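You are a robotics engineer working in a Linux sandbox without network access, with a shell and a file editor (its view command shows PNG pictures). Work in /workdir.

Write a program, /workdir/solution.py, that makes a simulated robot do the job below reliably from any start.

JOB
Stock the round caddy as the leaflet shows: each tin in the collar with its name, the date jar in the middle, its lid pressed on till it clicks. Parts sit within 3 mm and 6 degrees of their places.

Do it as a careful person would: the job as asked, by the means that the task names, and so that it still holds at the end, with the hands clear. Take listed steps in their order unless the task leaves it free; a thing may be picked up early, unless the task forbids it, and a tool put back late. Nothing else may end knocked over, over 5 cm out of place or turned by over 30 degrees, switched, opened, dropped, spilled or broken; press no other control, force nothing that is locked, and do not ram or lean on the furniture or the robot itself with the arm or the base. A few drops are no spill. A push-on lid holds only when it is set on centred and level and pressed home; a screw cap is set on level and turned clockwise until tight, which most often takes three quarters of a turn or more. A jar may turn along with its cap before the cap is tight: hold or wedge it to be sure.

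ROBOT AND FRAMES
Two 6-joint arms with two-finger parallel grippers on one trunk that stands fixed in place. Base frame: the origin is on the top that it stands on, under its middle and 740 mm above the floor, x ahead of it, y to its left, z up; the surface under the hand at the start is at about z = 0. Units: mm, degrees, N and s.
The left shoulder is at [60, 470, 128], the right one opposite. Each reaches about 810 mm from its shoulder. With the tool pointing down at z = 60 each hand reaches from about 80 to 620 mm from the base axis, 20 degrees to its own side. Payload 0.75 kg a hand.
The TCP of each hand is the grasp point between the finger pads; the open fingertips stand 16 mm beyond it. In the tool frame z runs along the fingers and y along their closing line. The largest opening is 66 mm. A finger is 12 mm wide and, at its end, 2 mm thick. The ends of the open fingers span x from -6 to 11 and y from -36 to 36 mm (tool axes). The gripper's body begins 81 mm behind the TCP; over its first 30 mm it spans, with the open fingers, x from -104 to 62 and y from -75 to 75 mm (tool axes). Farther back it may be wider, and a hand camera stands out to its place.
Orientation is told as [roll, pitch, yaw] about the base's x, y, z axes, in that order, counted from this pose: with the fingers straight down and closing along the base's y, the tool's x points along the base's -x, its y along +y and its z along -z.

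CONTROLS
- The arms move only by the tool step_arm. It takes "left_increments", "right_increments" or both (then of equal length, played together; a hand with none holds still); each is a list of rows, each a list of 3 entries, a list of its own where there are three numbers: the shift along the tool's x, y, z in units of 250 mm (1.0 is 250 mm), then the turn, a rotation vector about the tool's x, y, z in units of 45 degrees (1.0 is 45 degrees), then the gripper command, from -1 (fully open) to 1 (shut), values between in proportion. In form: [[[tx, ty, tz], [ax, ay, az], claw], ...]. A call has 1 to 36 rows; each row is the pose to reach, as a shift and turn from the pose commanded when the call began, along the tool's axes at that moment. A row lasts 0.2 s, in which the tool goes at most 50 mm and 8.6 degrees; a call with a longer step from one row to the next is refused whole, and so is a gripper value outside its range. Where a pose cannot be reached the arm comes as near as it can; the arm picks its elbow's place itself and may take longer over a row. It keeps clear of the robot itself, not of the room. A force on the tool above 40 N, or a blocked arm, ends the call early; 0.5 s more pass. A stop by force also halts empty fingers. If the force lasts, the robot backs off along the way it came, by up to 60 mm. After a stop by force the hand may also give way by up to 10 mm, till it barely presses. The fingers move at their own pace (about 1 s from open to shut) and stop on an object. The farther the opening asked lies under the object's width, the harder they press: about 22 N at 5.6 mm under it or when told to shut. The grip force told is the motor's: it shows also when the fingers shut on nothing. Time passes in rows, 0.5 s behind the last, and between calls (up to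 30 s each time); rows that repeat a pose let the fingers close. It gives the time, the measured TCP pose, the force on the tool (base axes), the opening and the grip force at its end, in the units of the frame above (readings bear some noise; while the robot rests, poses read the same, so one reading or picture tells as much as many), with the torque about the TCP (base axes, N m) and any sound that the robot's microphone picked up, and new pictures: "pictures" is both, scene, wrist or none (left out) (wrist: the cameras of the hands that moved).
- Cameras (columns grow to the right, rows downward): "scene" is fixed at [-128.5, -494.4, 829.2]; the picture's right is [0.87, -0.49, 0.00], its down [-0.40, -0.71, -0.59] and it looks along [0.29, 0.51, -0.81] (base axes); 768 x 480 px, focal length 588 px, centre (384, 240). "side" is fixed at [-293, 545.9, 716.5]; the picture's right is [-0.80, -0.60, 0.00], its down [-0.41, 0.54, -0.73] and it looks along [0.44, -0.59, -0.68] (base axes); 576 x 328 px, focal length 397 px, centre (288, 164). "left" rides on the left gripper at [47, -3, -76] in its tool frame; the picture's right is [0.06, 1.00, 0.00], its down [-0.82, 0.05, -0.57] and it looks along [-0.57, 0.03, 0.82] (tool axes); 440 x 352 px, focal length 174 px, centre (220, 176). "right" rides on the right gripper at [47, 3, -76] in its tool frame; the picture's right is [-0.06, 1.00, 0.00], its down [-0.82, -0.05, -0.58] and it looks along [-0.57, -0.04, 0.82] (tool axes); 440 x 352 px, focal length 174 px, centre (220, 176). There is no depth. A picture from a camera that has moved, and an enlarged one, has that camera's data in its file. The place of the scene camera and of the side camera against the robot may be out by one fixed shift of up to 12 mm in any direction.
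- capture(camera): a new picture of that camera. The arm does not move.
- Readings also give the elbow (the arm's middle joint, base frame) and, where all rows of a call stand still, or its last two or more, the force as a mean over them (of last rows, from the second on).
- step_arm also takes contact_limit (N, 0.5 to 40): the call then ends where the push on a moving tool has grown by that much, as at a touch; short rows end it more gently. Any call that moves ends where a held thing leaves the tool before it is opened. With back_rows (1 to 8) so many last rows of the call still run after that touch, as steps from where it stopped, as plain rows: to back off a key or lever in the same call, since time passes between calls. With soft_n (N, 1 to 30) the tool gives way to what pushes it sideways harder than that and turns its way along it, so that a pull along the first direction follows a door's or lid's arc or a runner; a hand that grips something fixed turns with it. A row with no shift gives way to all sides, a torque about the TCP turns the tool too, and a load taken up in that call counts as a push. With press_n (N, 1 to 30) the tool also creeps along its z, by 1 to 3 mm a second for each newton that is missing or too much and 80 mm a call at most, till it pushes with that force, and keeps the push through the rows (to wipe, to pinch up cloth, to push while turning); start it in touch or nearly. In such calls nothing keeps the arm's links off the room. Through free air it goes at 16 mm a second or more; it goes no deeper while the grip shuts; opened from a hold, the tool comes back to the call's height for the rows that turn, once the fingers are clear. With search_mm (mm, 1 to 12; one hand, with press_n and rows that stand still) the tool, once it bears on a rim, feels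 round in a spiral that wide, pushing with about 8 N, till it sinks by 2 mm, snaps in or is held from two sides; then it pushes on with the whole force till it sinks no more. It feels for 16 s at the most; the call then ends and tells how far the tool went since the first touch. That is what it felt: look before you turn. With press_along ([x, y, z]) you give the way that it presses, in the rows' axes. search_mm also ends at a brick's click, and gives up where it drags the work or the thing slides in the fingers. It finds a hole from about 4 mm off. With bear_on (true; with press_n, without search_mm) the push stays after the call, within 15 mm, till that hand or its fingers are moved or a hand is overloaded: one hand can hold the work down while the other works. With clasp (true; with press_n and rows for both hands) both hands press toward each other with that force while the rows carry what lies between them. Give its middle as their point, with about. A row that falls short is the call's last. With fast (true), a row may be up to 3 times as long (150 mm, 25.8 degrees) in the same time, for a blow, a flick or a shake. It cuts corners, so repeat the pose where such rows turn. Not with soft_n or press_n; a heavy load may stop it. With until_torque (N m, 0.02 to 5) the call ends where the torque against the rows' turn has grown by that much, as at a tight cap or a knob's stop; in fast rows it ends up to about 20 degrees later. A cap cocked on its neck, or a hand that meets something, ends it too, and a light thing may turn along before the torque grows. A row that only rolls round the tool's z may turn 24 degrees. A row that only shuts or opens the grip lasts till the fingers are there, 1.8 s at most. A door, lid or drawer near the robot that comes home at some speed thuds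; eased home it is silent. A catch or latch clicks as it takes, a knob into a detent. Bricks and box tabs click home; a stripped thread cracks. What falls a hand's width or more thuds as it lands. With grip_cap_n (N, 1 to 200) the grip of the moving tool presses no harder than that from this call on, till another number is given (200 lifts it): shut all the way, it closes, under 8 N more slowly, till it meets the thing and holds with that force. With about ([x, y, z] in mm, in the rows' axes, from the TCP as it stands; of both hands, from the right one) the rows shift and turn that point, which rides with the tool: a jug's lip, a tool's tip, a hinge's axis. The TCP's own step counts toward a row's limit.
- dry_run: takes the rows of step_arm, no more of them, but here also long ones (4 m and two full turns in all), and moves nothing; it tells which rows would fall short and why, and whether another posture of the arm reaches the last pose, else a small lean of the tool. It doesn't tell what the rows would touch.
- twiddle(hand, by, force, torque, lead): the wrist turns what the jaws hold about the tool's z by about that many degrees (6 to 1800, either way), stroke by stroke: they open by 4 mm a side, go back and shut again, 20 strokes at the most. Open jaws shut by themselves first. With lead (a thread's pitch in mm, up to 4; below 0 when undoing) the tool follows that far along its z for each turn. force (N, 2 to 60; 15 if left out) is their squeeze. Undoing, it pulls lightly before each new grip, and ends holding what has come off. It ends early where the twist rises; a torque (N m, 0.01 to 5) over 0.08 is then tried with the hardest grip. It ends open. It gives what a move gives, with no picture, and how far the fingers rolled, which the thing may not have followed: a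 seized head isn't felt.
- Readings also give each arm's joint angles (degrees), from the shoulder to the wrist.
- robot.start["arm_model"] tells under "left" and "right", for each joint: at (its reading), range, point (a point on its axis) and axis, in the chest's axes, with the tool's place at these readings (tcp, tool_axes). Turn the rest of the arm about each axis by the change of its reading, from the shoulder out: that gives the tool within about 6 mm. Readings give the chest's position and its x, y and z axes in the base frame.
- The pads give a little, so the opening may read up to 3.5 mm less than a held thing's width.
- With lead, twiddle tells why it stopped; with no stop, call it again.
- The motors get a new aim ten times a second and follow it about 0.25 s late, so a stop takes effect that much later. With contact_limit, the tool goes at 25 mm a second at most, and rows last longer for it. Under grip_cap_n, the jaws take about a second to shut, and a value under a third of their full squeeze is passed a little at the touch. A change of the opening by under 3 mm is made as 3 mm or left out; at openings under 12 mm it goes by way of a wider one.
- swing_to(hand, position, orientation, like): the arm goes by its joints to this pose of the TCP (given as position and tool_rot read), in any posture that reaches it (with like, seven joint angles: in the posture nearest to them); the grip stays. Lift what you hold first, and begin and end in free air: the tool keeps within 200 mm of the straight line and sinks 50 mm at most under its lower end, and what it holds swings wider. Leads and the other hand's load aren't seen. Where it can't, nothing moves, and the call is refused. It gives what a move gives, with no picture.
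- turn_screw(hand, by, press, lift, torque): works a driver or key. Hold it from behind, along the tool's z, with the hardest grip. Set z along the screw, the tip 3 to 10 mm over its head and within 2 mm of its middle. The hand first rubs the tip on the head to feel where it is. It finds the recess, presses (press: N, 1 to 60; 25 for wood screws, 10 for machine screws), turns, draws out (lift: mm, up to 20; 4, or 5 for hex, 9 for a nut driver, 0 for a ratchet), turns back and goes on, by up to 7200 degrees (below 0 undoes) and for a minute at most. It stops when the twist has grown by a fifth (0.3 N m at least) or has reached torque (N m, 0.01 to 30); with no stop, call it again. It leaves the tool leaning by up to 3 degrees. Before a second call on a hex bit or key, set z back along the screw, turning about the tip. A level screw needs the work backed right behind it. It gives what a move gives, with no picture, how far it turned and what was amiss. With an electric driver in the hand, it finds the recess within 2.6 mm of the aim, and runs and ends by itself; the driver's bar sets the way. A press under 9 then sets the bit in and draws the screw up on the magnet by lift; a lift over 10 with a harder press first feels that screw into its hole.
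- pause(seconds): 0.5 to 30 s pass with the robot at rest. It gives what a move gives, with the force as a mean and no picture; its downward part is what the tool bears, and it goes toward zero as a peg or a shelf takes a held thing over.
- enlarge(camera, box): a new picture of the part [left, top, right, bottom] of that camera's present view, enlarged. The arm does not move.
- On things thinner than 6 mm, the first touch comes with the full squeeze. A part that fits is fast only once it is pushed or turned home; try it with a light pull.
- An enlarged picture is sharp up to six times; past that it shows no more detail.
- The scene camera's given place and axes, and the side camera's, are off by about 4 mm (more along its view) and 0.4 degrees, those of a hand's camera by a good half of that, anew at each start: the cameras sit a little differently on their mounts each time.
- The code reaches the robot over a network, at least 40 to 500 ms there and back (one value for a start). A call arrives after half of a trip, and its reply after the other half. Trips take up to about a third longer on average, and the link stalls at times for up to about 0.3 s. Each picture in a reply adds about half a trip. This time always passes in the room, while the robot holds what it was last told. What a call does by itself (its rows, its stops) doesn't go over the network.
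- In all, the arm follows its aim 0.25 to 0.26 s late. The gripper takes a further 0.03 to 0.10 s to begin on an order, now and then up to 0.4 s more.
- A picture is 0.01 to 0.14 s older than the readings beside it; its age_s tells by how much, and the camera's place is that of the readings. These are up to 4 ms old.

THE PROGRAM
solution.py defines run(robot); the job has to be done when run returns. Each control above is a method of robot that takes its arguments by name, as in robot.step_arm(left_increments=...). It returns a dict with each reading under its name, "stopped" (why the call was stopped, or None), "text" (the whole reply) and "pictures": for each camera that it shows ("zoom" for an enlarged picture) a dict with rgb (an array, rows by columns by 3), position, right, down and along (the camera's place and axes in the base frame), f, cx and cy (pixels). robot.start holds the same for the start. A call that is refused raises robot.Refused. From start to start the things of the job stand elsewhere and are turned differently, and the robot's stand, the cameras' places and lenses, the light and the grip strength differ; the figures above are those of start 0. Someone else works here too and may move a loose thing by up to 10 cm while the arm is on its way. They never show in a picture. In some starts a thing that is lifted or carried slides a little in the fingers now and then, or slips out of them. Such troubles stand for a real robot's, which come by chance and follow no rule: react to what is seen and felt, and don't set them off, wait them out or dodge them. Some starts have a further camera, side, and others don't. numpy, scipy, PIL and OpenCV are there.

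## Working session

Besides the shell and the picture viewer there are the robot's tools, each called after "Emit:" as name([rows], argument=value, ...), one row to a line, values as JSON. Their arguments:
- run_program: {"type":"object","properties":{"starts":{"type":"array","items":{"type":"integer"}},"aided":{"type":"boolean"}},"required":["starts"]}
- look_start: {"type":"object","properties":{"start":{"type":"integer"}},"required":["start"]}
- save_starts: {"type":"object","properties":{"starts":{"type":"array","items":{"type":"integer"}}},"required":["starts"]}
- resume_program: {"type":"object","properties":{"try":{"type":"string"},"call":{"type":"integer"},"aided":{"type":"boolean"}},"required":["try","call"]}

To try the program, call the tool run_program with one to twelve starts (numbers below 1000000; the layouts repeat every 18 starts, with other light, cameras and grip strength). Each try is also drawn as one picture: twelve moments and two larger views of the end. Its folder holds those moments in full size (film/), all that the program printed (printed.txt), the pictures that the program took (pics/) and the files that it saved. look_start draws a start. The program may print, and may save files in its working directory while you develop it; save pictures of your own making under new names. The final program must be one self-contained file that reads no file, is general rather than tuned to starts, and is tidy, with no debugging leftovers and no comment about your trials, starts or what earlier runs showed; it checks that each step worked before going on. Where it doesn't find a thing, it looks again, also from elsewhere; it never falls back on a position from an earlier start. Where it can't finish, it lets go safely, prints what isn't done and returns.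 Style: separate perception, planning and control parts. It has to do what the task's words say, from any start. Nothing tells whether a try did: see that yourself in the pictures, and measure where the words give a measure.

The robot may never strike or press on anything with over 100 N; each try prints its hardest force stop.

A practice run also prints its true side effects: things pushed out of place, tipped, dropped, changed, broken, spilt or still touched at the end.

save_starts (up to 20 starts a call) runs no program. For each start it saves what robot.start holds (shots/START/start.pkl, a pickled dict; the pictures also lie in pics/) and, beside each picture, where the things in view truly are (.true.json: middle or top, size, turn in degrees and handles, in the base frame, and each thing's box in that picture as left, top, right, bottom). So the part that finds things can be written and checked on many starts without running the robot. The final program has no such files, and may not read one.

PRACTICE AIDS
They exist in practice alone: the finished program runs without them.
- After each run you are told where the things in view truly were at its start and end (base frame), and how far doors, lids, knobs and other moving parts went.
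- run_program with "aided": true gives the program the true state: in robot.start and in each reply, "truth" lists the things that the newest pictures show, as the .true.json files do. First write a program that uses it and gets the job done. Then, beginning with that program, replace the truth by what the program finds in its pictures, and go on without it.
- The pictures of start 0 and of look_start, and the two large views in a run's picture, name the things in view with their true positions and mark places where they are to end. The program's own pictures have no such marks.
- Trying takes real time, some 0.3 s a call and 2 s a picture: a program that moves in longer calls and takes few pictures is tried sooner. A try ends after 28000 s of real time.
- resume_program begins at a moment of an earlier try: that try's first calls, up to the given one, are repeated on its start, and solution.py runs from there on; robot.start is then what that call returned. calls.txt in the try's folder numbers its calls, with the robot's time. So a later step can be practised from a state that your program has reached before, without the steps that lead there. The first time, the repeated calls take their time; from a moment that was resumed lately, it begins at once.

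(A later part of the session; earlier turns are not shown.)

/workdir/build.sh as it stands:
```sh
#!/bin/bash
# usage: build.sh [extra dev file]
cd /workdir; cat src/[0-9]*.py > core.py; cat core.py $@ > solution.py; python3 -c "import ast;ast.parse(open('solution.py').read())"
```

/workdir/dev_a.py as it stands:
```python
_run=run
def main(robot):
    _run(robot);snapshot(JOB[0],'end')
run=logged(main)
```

Emit:
run_program(starts=[72,73,74,75,76,77,78,79,80,81,82,83])

```text
start 72: the program ran to its end; ended at 770 s after 310 calls; force stops 0; side effects: none; picture: runs/030_start72/film.png
truly, at the start (base frame, mm): round caddy middle [209.0, -1.0, 16.0], turned -89.0 degrees; walnut tin middle [59.0, -209.0, 28.0], turned -58.0 degrees; sesame tin middle [317.0, 193.0, 33.0], turned -33.0 degrees; coconut tin middle [94.0, 336.0, 33.0], turned -124.0 degrees; cardamom tin middle [57.0, -288.0, 28.0], turned 98.0 degrees; ghee tin middle [70.0, 217.0, 31.0], turned -13.0 degrees; pumpkin seed tin middle [151.0, -208.0, 33.0], turned -156.0 degrees; cashew tin middle [261.0, 294.0, 33.0], turned 72.0 degrees; pistachio tin middle [183.0, 362.0, 30.0], turned -23.0 degrees; date jar middle [301.0, -224.0, 43.0], turned -113.0 degrees; date jar lid middle [226.0, -324.0, 28.0], turned 32.0 degrees; leaflet middle [480.0, -75.0, 133.0], turned -92.0 degrees; tin board middle [205.0, 265.0, 5.0], turned -90.0 degrees; jar board middle [205.0, -265.0, 5.0], turned -90.0 degrees
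truly, at the end (base frame, mm): round caddy middle [209.0, -1.0, 16.0], turned -89.0 degrees; walnut tin middle [133.0, 29.0, 43.0], turned -108.0 degrees; sesame tin middle [133.0, -33.0, 43.0], turned -66.0 degrees; coconut tin middle [178.0, -76.0, 43.0], turned 133.0 degrees; cardamom tin middle [241.0, -76.0, 43.0], turned 41.0 degrees; ghee tin middle [285.0, -31.0, 43.0], turned 41.0 degrees; pumpkin seed tin middle [284.0, 30.0, 43.0], turned 136.0 degrees; cashew tin middle [239.0, 75.0, 43.0], turned -26.0 degrees; pistachio tin middle [177.0, 74.0, 43.0], turned -55.0 degrees; date jar middle [209.0, 0.0, 53.0], turned -72.0 degrees; date jar lid middle [209.0, 0.0, 97.0], turned 73.0 degrees; tin board middle [205.0, 265.0, 5.0], turned -90.0 degrees; jar board middle [205.0, -265.0, 5.0], turned -90.0 degrees
The caddy is stocked.

start 73: the program ran to its end; ended at 1004 s after 418 calls; force stops 0; side effects: none; picture: runs/030_start73/film.png
truly, at the start (base frame, mm): round caddy middle [352.0, 48.0, 16.0], turned -90.0 degrees; walnut tin middle [213.0, -177.0, 29.0], turned -118.0 degrees; sesame tin middle [372.0, 230.0, 33.0], turned 92.0 degrees; coconut tin middle [222.0, 442.0, 23.0], turned 179.0 degrees; cardamom tin middle [256.0, -313.0, 31.0], turned -50.0 degrees; ghee tin middle [287.0, 257.0, 33.0], turned -8.0 degrees; pumpkin seed tin middle [384.0, -139.0, 33.0], turned 76.0 degrees; cashew tin middle [356.0, 370.0, 33.0], turned -97.0 degrees; pistachio tin middle [445.0, 363.0, 33.0], turned 47.0 degrees; date jar middle [477.0, -227.0, 43.0], turned -83.0 degrees; date jar lid middle [366.0, -253.0, 28.0], turned 16.0 degrees; tin board middle [344.0, 305.0, 5.0], turned -87.0 degrees; jar board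 middle [354.0, -216.0, 5.0], turned -89.0 degrees; leaflet middle [642.0, 37.0, 133.0], turned -91.0 degrees
truly, at the end (base frame, mm): round caddy middle [352.0, 48.0, 16.0], turned -90.0 degrees; walnut tin middle [276.0, 80.0, 43.0], turned -103.0 degrees; sesame tin middle [276.0, 18.0, 43.0], turned 115.0 degrees; coconut tin middle [319.0, -28.0, 43.0], turned 28.0 degrees; cardamom tin middle [382.0, -29.0, 43.0], turned 16.0 degrees; ghee tin middle [427.0, 17.0, 43.0], turned -12.0 degrees; pumpkin seed tin middle [428.0, 79.0, 43.0], turned 150.0 degrees; cashew tin middle [383.0, 124.0, 43.0], turned -56.0 degrees; pistachio tin middle [320.0, 124.0, 43.0], turned 10.0 degrees; date jar middle [352.0, 48.0, 53.0], turned -53.0 degrees; date jar lid middle [352.0, 48.0, 97.0], turned 38.0 degrees; tin board middle [344.0, 305.0, 5.0], turned -87.0 degrees; jar board middle [354.0, -216.0, 5.0], turned -89.0 degrees
Looking again: the right arm did not finish its move (stopped in row 7 (right hand): the held thing left the tool; the commanded pose is now the measured one).
Looking again: the right arm did not finish its move (stopped in row 7 (right hand): the held thing left the tool; the commanded pose is now the measured one).
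The caddy is stocked.

start 74: the program ran to its end; ended at 767 s after 337 calls; force stops 0; side effects: none; picture: runs/030_start74/film.png
truly, at the start (base frame, mm): round caddy middle [305.0, 100.0, 16.0], turned -90.0 degrees; walnut tin middle [191.0, -68.0, 30.0], turned 86.0 degrees; sesame tin middle [359.0, 319.0, 33.0], turned 11.0 degrees; coconut tin middle [211.0, 433.0, 33.0], turned 26.0 degrees; cardamom tin middle [258.0, -306.0, 23.0], turned -151.0 degrees; ghee tin middle [250.0, 331.0, 33.0], turned 85.0 degrees; pumpkin seed tin middle [262.0, -85.0, 33.0], turned 170.0 degrees; cashew tin middle [410.0, 432.0, 33.0], turned -109.0 degrees; pistachio tin middle [319.0, 405.0, 33.0], turned -84.0 degrees; date jar middle [429.0, -100.0, 43.0], turned 100.0 degrees; date jar lid middle [376.0, -204.0, 28.0], turned 162.0 degrees; jar board middle [305.0, -165.0, 5.0], turned -90.0 degrees; leaflet middle [586.0, 52.0, 133.0], turned -90.0 degrees; tin board middle [315.0, 380.0, 5.0], turned -78.0 degrees
truly, at the end (base frame, mm): round caddy middle [305.0, 100.0, 16.0], turned -90.0 degrees; walnut tin middle [229.0, 131.0, 43.0], turned 45.0 degrees; sesame tin middle [229.0, 69.0, 43.0], turned 18.0 degrees; coconut tin middle [273.0, 24.0, 43.0], turned -93.0 degrees; cardamom tin middle [337.0, 24.0, 43.0], turned -129.0 degrees; ghee tin middle [380.0, 69.0, 43.0], turned 66.0 degrees; pumpkin seed tin middle [381.0, 132.0, 43.0], turned 178.0 degrees; cashew tin middle [335.0, 176.0, 43.0], turned -78.0 degrees; pistachio tin middle [273.0, 176.0, 43.0], turned -122.0 degrees; date jar middle [304.0, 100.0, 53.0], turned 120.0 degrees; date jar lid middle [304.0, 100.0, 97.0], turned -157.0 degrees; tin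 board middle [315.0, 380.0, 5.0], turned -78.0 degrees; jar board middle [305.0, -165.0, 5.0], turned -90.0 degrees
The caddy is stocked.

start 75: the program ran to its end; ended at 882 s after 345 calls; force stops 0; side effects: none; picture: runs/030_start75/film.png
truly, at the start (base frame, mm): round caddy middle [319.0, 11.0, 16.0], turned 174.0 degrees; walnut tin middle [152.0, -194.0, 27.0], turned -131.0 degrees; sesame tin middle [441.0, 286.0, 30.0], turned 50.0 degrees; coconut tin middle [144.0, 331.0, 23.0], turned 57.0 degrees; cardamom tin middle [263.0, -372.0, 28.0], turned 44.0 degrees; ghee tin middle [229.0, 251.0, 33.0], turned -6.0 degrees; pumpkin seed tin middle [260.0, -209.0, 33.0], turned -144.0 degrees; cashew tin middle [281.0, 327.0, 33.0], turned 2.0 degrees; pistachio tin middle [296.0, 232.0, 33.0], turned -90.0 degrees; date jar middle [378.0, -223.0, 43.0], turned 149.0 degrees; date jar lid middle [360.0, -310.0, 28.0], turned 90.0 degrees; jar board middle [305.0, -265.0, 5.0], turned -90.0 degrees; leaflet middle [589.0, 83.0, 133.0], turned -90.0 degrees; tin board middle [305.0, 265.0, 5.0], turned -90.0 degrees
truly, at the end (base frame, mm): round caddy middle [319.0, 11.0, 16.0], turned 174.0 degrees; walnut tin middle [359.0, 82.0, 43.0], turned -78.0 degrees; sesame tin middle [296.0, 89.0, 43.0], turned 177.0 degrees; coconut tin middle [246.0, 50.0, 43.0], turned 50.0 degrees; cardamom tin middle [240.0, -12.0, 43.0], turned 148.0 degrees; ghee tin middle [279.0, -61.0, 43.0], turned 16.0 degrees; pumpkin seed tin middle [343.0, -67.0, 43.0], turned -129.0 degrees; cashew tin middle [392.0, -28.0, 43.0], turned 2.0 degrees; pistachio tin middle [398.0, 34.0, 43.0], turned -61.0 degrees; date jar middle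 [319.0, 11.0, 53.0], turned 172.0 degrees; date jar lid middle [319.0, 11.0, 97.0], turned 120.0 degrees; tin board middle [305.0, 265.0, 5.0], turned -90.0 degrees; jar board middle [305.0, -265.0, 5.0], turned -90.0 degrees
The caddy is stocked.

start 76: the program ran to its end; ended at 884 s after 343 calls; force stops 0; side effects: none; picture: runs/030_start76/film.png
truly, at the start (base frame, mm): round caddy middle [355.0, 50.0, 16.0], turned -90.0 degrees; walnut tin middle [208.0, -131.0, 28.0], turned -8.0 degrees; sesame tin middle [496.0, 339.0, 29.0], turned -44.0 degrees; coconut tin middle [211.0, 347.0, 29.0], turned -76.0 degrees; cardamom tin middle [231.0, -341.0, 23.0], turned -113.0 degrees; ghee tin middle [350.0, 260.0, 33.0], turned 129.0 degrees; pumpkin seed tin middle [297.0, -193.0, 33.0], turned 55.0 degrees; cashew tin middle [388.0, 361.0, 33.0], turned 134.0 degrees; pistachio tin middle [306.0, 384.0, 33.0], turned -103.0 degrees; date jar middle [400.0, -153.0, 43.0], turned 47.0 degrees; date jar lid middle [386.0, -284.0, 28.0], turned 157.0 degrees; jar board middle [355.0, -215.0, 5.0], turned -90.0 degrees; tin board middle [355.0, 315.0, 5.0], turned -90.0 degrees; leaflet middle [618.0, 75.0, 133.0], turned -90.0 degrees
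truly, at the end (base frame, mm): round caddy middle [355.0, 50.0, 16.0], turned -90.0 degrees; walnut tin middle [279.0, 82.0, 43.0], turned -31.0 degrees; sesame tin middle [279.0, 19.0, 43.0], turned -60.0 degrees; coconut tin middle [324.0, -26.0, 43.0], turned 177.0 degrees; cardamom tin middle [386.0, -26.0, 43.0], turned -91.0 degrees; ghee tin middle [431.0, 19.0, 43.0], turned 114.0 degrees; pumpkin seed tin middle [431.0, 82.0, 43.0], turned 146.0 degrees; cashew tin middle [387.0, 126.0, 43.0], turned 172.0 degrees; pistachio tin middle [323.0, 126.0, 43.0], turned -133.0 degrees; date jar middle [355.0, 51.0, 53.0], turned 63.0 degrees; date jar lid middle [355.0, 51.0, 97.0], turned -173.0 degrees; tin board middle [355.0, 315.0, 5.0], turned -90.0 degrees; jar board middle [355.0, -215.0, 5.0], turned -90.0 degrees
The caddy is stocked.

start 77: the program ran to its end; ended at 863 s after 375 calls; force stops 0; side effects: none; picture: runs/030_start77/film.png
truly, at the start (base frame, mm): round caddy middle [344.0, 50.0, 16.0], turned 94.0 degrees; walnut tin middle [241.0, -167.0, 33.0], turned 28.0 degrees; sesame tin middle [473.0, 269.0, 33.0], turned 44.0 degrees; coconut tin middle [202.0, 374.0, 27.0], turned -33.0 degrees; cardamom tin middle [245.0, -314.0, 29.0], turned -61.0 degrees; ghee tin middle [272.0, 273.0, 33.0], turned -90.0 degrees; pumpkin seed tin middle [346.0, -145.0, 33.0], turned -19.0 degrees; cashew tin middle [382.0, 352.0, 33.0], turned -63.0 degrees; pistachio tin middle [355.0, 273.0, 33.0], turned -90.0 degrees; date jar middle [465.0, -166.0, 43.0], turned 30.0 degrees; date jar lid middle [461.0, -274.0, 28.0], turned 28.0 degrees; jar board middle [355.0, -215.0, 5.0], turned -90.0 degrees; tin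 board middle [355.0, 315.0, 5.0], turned -90.0 degrees; leaflet middle [623.0, 81.0, 133.0], turned -90.0 degrees
truly, at the end (base frame, mm): round caddy middle [345.0, 50.0, 16.0], turned 94.0 degrees; walnut tin middle [422.0, 23.0, 43.0], turned 43.0 degrees; sesame tin middle [418.0, 87.0, 43.0], turned 51.0 degrees; coconut tin middle [371.0, 127.0, 43.0], turned 27.0 degrees; cardamom tin middle [308.0, 122.0, 43.0], turned 8.0 degrees; ghee tin middle [267.0, 76.0, 43.0], turned -105.0 degrees; pumpkin seed tin middle [271.0, 14.0, 43.0], turned -64.0 degrees; cashew tin middle [318.0, -27.0, 43.0], turned -55.0 degrees; pistachio tin middle [381.0, -24.0, 43.0], turned -97.0 degrees; date jar middle [344.0, 50.0, 53.0], turned 52.0 degrees; date jar lid middle [344.0, 50.0, 97.0], turned 67.0 degrees; tin board middle [355.0, 315.0, 5.0], turned -90.0 degrees; jar board middle [355.0, -215.0, 5.0], turned -90.0 degrees
The caddy is stocked.

start 78: the program ran to its end; ended at 919 s after 374 calls; force stops 0; side effects: none; picture: runs/030_start78/film.png
truly, at the start (base frame, mm): round caddy middle [305.0, 0.0, 16.0], turned -90.0 degrees; walnut tin middle [159.0, -209.0, 28.0], turned -59.0 degrees; sesame tin middle [440.0, 206.0, 31.0], turned 150.0 degrees; coconut tin middle [128.0, 336.0, 23.0], turned -38.0 degrees; cardamom tin middle [236.0, -322.0, 33.0], turned 77.0 degrees; ghee tin middle [222.0, 223.0, 33.0], turned -90.0 degrees; pumpkin seed tin middle [315.0, -185.0, 33.0], turned 11.0 degrees; cashew tin middle [417.0, 335.0, 33.0], turned -116.0 degrees; pistachio tin middle [305.0, 223.0, 33.0], turned -90.0 degrees; date jar middle [443.0, -276.0, 40.0], turned -102.0 degrees; date jar lid middle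 [328.0, -319.0, 28.0], turned 7.0 degrees; jar board middle [305.0, -265.0, 5.0], turned -90.0 degrees; leaflet middle [586.0, -29.0, 133.0], turned -88.0 degrees; tin board middle [305.0, 265.0, 5.0], turned -90.0 degrees
truly, at the end (base frame, mm): round caddy middle [305.0, 0.0, 16.0], turned -90.0 degrees; walnut tin middle [229.0, 31.0, 43.0], turned -86.0 degrees; sesame tin middle [230.0, -31.0, 43.0], turned 71.0 degrees; coconut tin middle [274.0, -76.0, 43.0], turned 180.0 degrees; cardamom tin middle [336.0, -76.0, 43.0], turned 107.0 degrees; ghee tin middle [380.0, -31.0, 43.0], turned -82.0 degrees; pumpkin seed tin middle [381.0, 31.0, 43.0], turned 71.0 degrees; cashew tin middle [336.0, 76.0, 43.0], turned -71.0 degrees; pistachio tin middle [274.0, 75.0, 43.0], turned -105.0 degrees; date jar middle [306.0, 0.0, 53.0], turned -44.0 degrees; date jar lid middle [306.0, 0.0, 97.0], turned 36.0 degrees; tin board middle [305.0, 265.0, 5.0], turned -90.0 degrees; jar board middle [305.0, -265.0, 5.0], turned -90.0 degrees
Looking again: the date jar lid is not where it was.
The caddy is stocked.

start 79: the program ran to its end; ended at 838 s after 341 calls; force stops 0; side effects: none; picture: runs/030_start79/film.png
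truly, at the start (base frame, mm): round caddy middle [255.0, 0.0, 16.0], turned -90.0 degrees; walnut tin middle [106.0, -245.0, 28.0], turned -20.0 degrees; sesame tin middle [274.0, 204.0, 33.0], turned -46.0 degrees; coconut tin middle [87.0, 275.0, 23.0], turned -134.0 degrees; cardamom tin middle [179.0, -338.0, 33.0], turned 33.0 degrees; ghee tin middle [179.0, 210.0, 33.0], turned -97.0 degrees; pumpkin seed tin middle [269.0, -326.0, 33.0], turned -25.0 degrees; cashew tin middle [272.0, 321.0, 33.0], turned -97.0 degrees; pistachio tin middle [348.0, 311.0, 33.0], turned 97.0 degrees; date jar middle [246.0, -210.0, 43.0], turned 112.0 degrees; date jar lid middle [366.0, -335.0, 28.0], turned -89.0 degrees; jar board middle [253.0, -275.0, 5.0], turned -88.0 degrees; leaflet middle [523.0, -30.0, 133.0], turned -91.0 degrees; tin board middle [267.0, 279.0, 5.0], turned -97.0 degrees
truly, at the end (base frame, mm): round caddy middle [255.0, 0.0, 16.0], turned -90.0 degrees; walnut tin middle [180.0, 32.0, 43.0], turned -59.0 degrees; sesame tin middle [179.0, -32.0, 43.0], turned -53.0 degrees; coconut tin middle [224.0, -77.0, 43.0], turned 171.0 degrees; cardamom tin middle [286.0, -76.0, 43.0], turned 56.0 degrees; ghee tin middle [330.0, -31.0, 43.0], turned -81.0 degrees; pumpkin seed tin middle [330.0, 32.0, 43.0], turned -70.0 degrees; cashew tin middle [286.0, 75.0, 43.0], turned 166.0 degrees; pistachio tin middle [224.0, 75.0, 43.0], turned 58.0 degrees; date jar middle [255.0, -1.0, 53.0], turned 127.0 degrees; date jar lid middle [255.0, -1.0, 97.0], turned -45.0 degrees; tin board middle [267.0, 279.0, 5.0], turned -97.0 degrees; jar board middle [253.0, -275.0, 5.0], turned -88.0 degrees
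The caddy is stocked.

start 80: the program ran to its end; ended at 929 s after 341 calls; force stops 0; side effects: none; picture: runs/030_start80/film.png
truly, at the start (base frame, mm): round caddy middle [314.0, 12.0, 16.0], turned -92.0 degrees; walnut tin middle [158.0, -184.0, 28.0], turned 75.0 degrees; sesame tin middle [396.0, 272.0, 33.0], turned -61.0 degrees; coconut tin middle [208.0, 338.0, 33.0], turned 87.0 degrees; cardamom tin middle [132.0, -303.0, 23.0], turned 96.0 degrees; ghee tin middle [220.0, 234.0, 33.0], turned 81.0 degrees; pumpkin seed tin middle [293.0, -185.0, 33.0], turned 83.0 degrees; cashew tin middle [363.0, 360.0, 33.0], turned -122.0 degrees; pistachio tin middle [298.0, 229.0, 33.0], turned -133.0 degrees; date jar middle [388.0, -225.0, 43.0], turned -90.0 degrees; date jar lid middle [338.0, -322.0, 28.0], turned 112.0 degrees; jar board middle [305.0, -265.0, 5.0], turned -90.0 degrees; leaflet middle [593.0, 40.0, 133.0], turned -90.0 degrees; tin board middle [325.0, 287.0, 5.0], turned -96.0 degrees
truly, at the end (base frame, mm): round caddy middle [314.0, 12.0, 16.0], turned -92.0 degrees; walnut tin middle [239.0, 45.0, 43.0], turned 35.0 degrees; sesame tin middle [238.0, -17.0, 43.0], turned -53.0 degrees; coconut tin middle [280.0, -63.0, 43.0], turned 109.0 degrees; cardamom tin middle [343.0, -66.0, 43.0], turned 94.0 degrees; ghee tin middle [388.0, -22.0, 43.0], turned 88.0 degrees; pumpkin seed tin middle [391.0, 40.0, 43.0], turned 135.0 degrees; cashew tin middle [348.0, 87.0, 43.0], turned -77.0 degrees; pistachio tin middle [285.0, 88.0, 43.0], turned -148.0 degrees; date jar middle [315.0, 12.0, 53.0], turned -67.0 degrees; date jar lid middle [315.0, 12.0, 97.0], turned 142.0 degrees; tin board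 middle [325.0, 287.0, 5.0], turned -96.0 degrees; jar board middle [305.0, -265.0, 5.0], turned -90.0 degrees
The caddy is stocked.

start 81: the program ran to its end; ended at 853 s after 339 calls; force stops 0; side effects: none; picture: runs/030_start81/film.png
truly, at the start (base frame, mm): round caddy middle [305.0, 0.0, 16.0], turned -90.0 degrees; walnut tin middle [195.0, -218.0, 33.0], turned 118.0 degrees; sesame tin middle [359.0, 269.0, 33.0], turned -179.0 degrees; coconut tin middle [187.0, 330.0, 33.0], turned 35.0 degrees; cardamom tin middle [245.0, -360.0, 31.0], turned 45.0 degrees; ghee tin middle [195.0, 183.0, 33.0], turned 173.0 degrees; pumpkin seed tin middle [295.0, -245.0, 33.0], turned 27.0 degrees; cashew tin middle [373.0, 349.0, 33.0], turned -34.0 degrees; pistachio tin middle [289.0, 208.0, 33.0], turned -2.0 degrees; date jar middle [408.0, -212.0, 43.0], turned -92.0 degrees; date jar lid middle [354.0, -327.0, 28.0], turned -169.0 degrees; leaflet middle [561.0, 2.0, 133.0], turned -90.0 degrees; tin board middle [305.0, 265.0, 5.0], turned -90.0 degrees; jar board middle [305.0, -265.0, 5.0], turned -90.0 degrees
truly, at the end (base frame, mm): round caddy middle [305.0, 0.0, 16.0], turned -90.0 degrees; walnut tin middle [229.0, 31.0, 43.0], turned 134.0 degrees; sesame tin middle [229.0, -31.0, 43.0], turned -164.0 degrees; coconut tin middle [274.0, -76.0, 43.0], turned 141.0 degrees; cardamom tin middle [337.0, -76.0, 43.0], turned 125.0 degrees; ghee tin middle [380.0, -31.0, 43.0], turned -172.0 degrees; pumpkin seed tin middle [381.0, 31.0, 43.0], turned 94.0 degrees; cashew tin middle [336.0, 76.0, 43.0], turned 11.0 degrees; pistachio tin middle [273.0, 75.0, 43.0], turned -9.0 degrees; date jar middle [306.0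, 1.0, 53.0], turned -69.0 degrees; date jar lid middle [306.0, 1.0, 97.0], turned -124.0 degrees; jar board middle [305.0, -265.0, 5.0], turned -90.0 degrees; tin board middle [305.0, 265.0, 5.0], turned -90.0 degrees
The caddy is stocked.

start 82: the program ran to its end; ended at 848 s after 327 calls; force stops 0; side effects: none; picture: runs/030_start82/film.png
truly, at the start (base frame, mm): round caddy middle [364.0, 34.0, 16.0], turned -89.0 degrees; walnut tin middle [242.0, -206.0, 33.0], turned 19.0 degrees; sesame tin middle [493.0, 330.0, 29.0], turned -100.0 degrees; coconut tin middle [267.0, 421.0, 30.0], turned 22.0 degrees; cardamom tin middle [204.0, -303.0, 23.0], turned 14.0 degrees; ghee tin middle [209.0, 258.0, 29.0], turned -150.0 degrees; pumpkin seed tin middle [354.0, -192.0, 33.0], turned -134.0 degrees; cashew tin middle [350.0, 274.0, 33.0], turned 121.0 degrees; pistachio tin middle [418.0, 350.0, 33.0], turned 178.0 degrees; date jar middle [459.0, -182.0, 43.0], turned 100.0 degrees; date jar lid middle [459.0, -269.0, 28.0], turned -23.0 degrees; tin board middle [352.0, 320.0, 5.0], turned -92.0 degrees; jar board middle [355.0, -215.0, 5.0], turned -90.0 degrees; leaflet middle [633.0, 45.0, 133.0], turned -90.0 degrees
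truly, at the end (base frame, mm): round caddy middle [364.0, 34.0, 16.0], turned -89.0 degrees; walnut tin middle [287.0, 64.0, 43.0], turned 34.0 degrees; sesame tin middle [289.0, 1.0, 43.0], turned -106.0 degrees; coconut tin middle [334.0, -42.0, 43.0], turned -52.0 degrees; cardamom tin middle [397.0, -42.0, 43.0], turned 30.0 degrees; ghee tin middle [439.0, 4.0, 43.0], turned -143.0 degrees; pumpkin seed tin middle [439.0, 65.0, 43.0], turned -29.0 degrees; cashew tin middle [394.0, 109.0, 43.0], turned -179.0 degrees; pistachio tin middle [331.0, 109.0, 43.0], turned 140.0 degrees; date jar middle [363.0, 34.0, 53.0], turned 124.0 degrees; date jar lid middle [363.0, 34.0, 97.0], turned 7.0 degrees; tin board middle [352.0, 320.0, 5.0], turned -92.0 degrees; jar board middle [355.0, -215.0, 5.0], turned -90.0 degrees
The caddy is stocked.

start 83: the program ran to its end; ended at 1020 s after 435 calls; force stops 0; side effects: none; picture: runs/030_start83/film.png
truly, at the start (base frame, mm): round caddy middle [305.0, 0.0, 16.0], turned -90.0 degrees; walnut tin middle [209.0, -181.0, 33.0], turned 6.0 degrees; sesame tin middle [383.0, 226.0, 33.0], turned 79.0 degrees; coconut tin middle [213.0, 381.0, 23.0], turned -151.0 degrees; cardamom tin middle [141.0, -327.0, 23.0], turned -122.0 degrees; ghee tin middle [219.0, 221.0, 33.0], turned -94.0 degrees; pumpkin seed tin middle [305.0, -223.0, 33.0], turned -90.0 degrees; cashew tin middle [337.0, 332.0, 33.0], turned -144.0 degrees; pistachio tin middle [296.0, 239.0, 33.0], turned 81.0 degrees; date jar middle [423.0, -189.0, 43.0], turned -179.0 degrees; date jar lid middle [404.0, -291.0, 28.0], turned -126.0 degrees; leaflet middle [583.0, -21.0, 133.0], turned -88.0 degrees; jar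 board middle [305.0, -265.0, 5.0], turned -90.0 degrees; tin board middle [305.0, 257.0, 5.0], turned -94.0 degrees
truly, at the end (base frame, mm): round caddy middle [305.0, 0.0, 16.0], turned -90.0 degrees; walnut tin middle [229.0, 31.0, 43.0], turned 21.0 degrees; sesame tin middle [229.0, -30.0, 43.0], turned 95.0 degrees; coconut tin middle [274.0, -75.0, 43.0], turned 127.0 degrees; cardamom tin middle [336.0, -75.0, 43.0], turned -158.0 degrees; ghee tin middle [381.0, -30.0, 43.0], turned -155.0 degrees; pumpkin seed tin middle [381.0, 31.0, 43.0], turned -22.0 degrees; cashew tin middle [337.0, 75.0, 43.0], turned -99.0 degrees; pistachio tin middle [274.0, 75.0, 43.0], turned 65.0 degrees; date jar middle [305.0, 1.0, 53.0], turned -164.0 degrees; date jar lid middle [305.0, 1.0, 97.0], turned -96.0 degrees; jar board middle [305.0, -265.0, 5.0], turned -90.0 degrees; tin board middle [305.0, 257.0, 5.0], turned -94.0 degrees
Looking again: the right arm did not finish its move (stopped in row 10 (right hand): the held thing left the tool; the commanded pose is now the measured one).
Looking again: the right arm did not finish its move (stopped in row 8 (right hand): the held thing left the tool; the commanded pose is now the measured one).
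Looking again: the right arm did not finish its move (out of reach).
The caddy is stocked.
```

```bash
cd /workdir; cp -r src src_v6; cp solution.py solution_v6.py; ls runs/030_start83 runs/030_start83/film | head -40; grep -n -i -E "stopp|reach" runs/030_start83/calls.txt | head -20; sed -n 1,5p runs/030_start83/calls.txt | cut -c1-300
```

```text
runs/030_start83:
calls.txt
film
film.png
pics
printed.txt
solution.py

runs/030_start83/film:
00_0s.png
01_44s.png
02_72s.png
03_115s.png
04_166s.png
05_241s.png
06_303s.png
07_448s.png
08_615s.png
09_814s.png
10_907s.png
11_1020s.png
1 0.8 s swing_to
2 8.8 s step_arm
3 9.8 s step_arm
4 10.6 s swing_to
5 17.1 s step_arm
```

View /workdir/runs/030_start83/film.png

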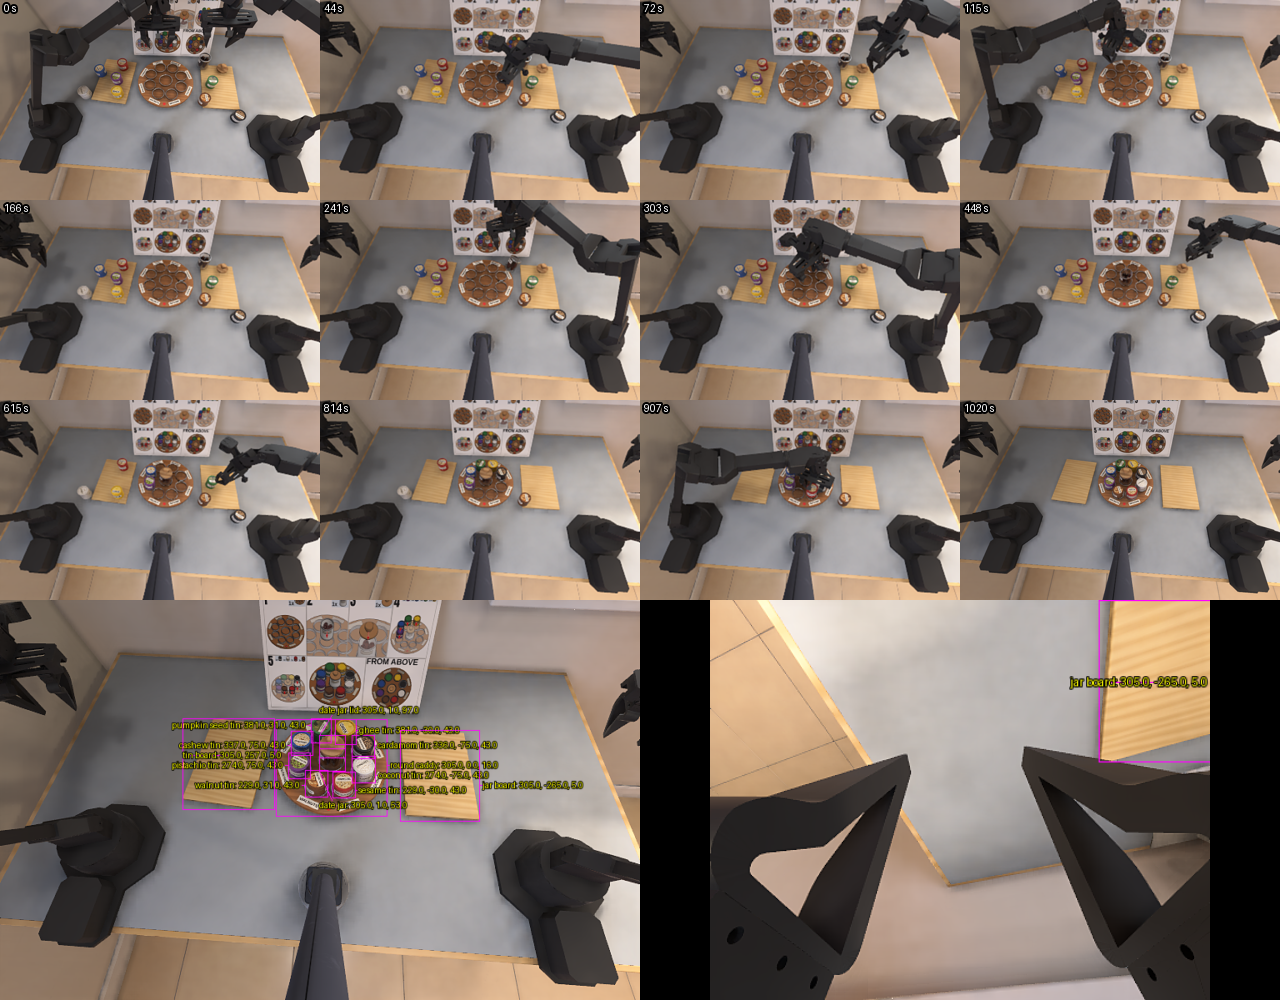

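```bash
cd /workdir
./build.sh dev_log.py dev_a.py; cat summ.sh story.sh
```

```text
#!/bin/bash
for d in runs/$1*; do echo "#### $d"; grep -E "Looking again|MOVED|NOT SEEN|MISS|TEXT|Error|Trouble:|^cpu" $d/log.txt | grep -v "heard: snap'\]$" | cut -c1-${2:-170} | uniq -c | head -${3:-14}; done
# story.sh RUN [name]: what happened after each drop
awk -v only="$2" '/^== call/&&!/recover|searched/{cur=$0;sub(/^== call [0-9]+ /,"",cur);on=0} /DROPPED|Looking again/{on=(only==""||index(cur,only))} on' runs/$1/log.txt | grep -E "DROPPED|Looking again|SEARCHED|  plan|GAVE|STUCK|confirmed|lowered|SEAT|MOVED" | sed 's/Looking again:/!!/; s/  */ /g; s/ did not finish its move//' | cut -c1-${3:-130} | uniq -c | sed 's/^ *1 //'
```

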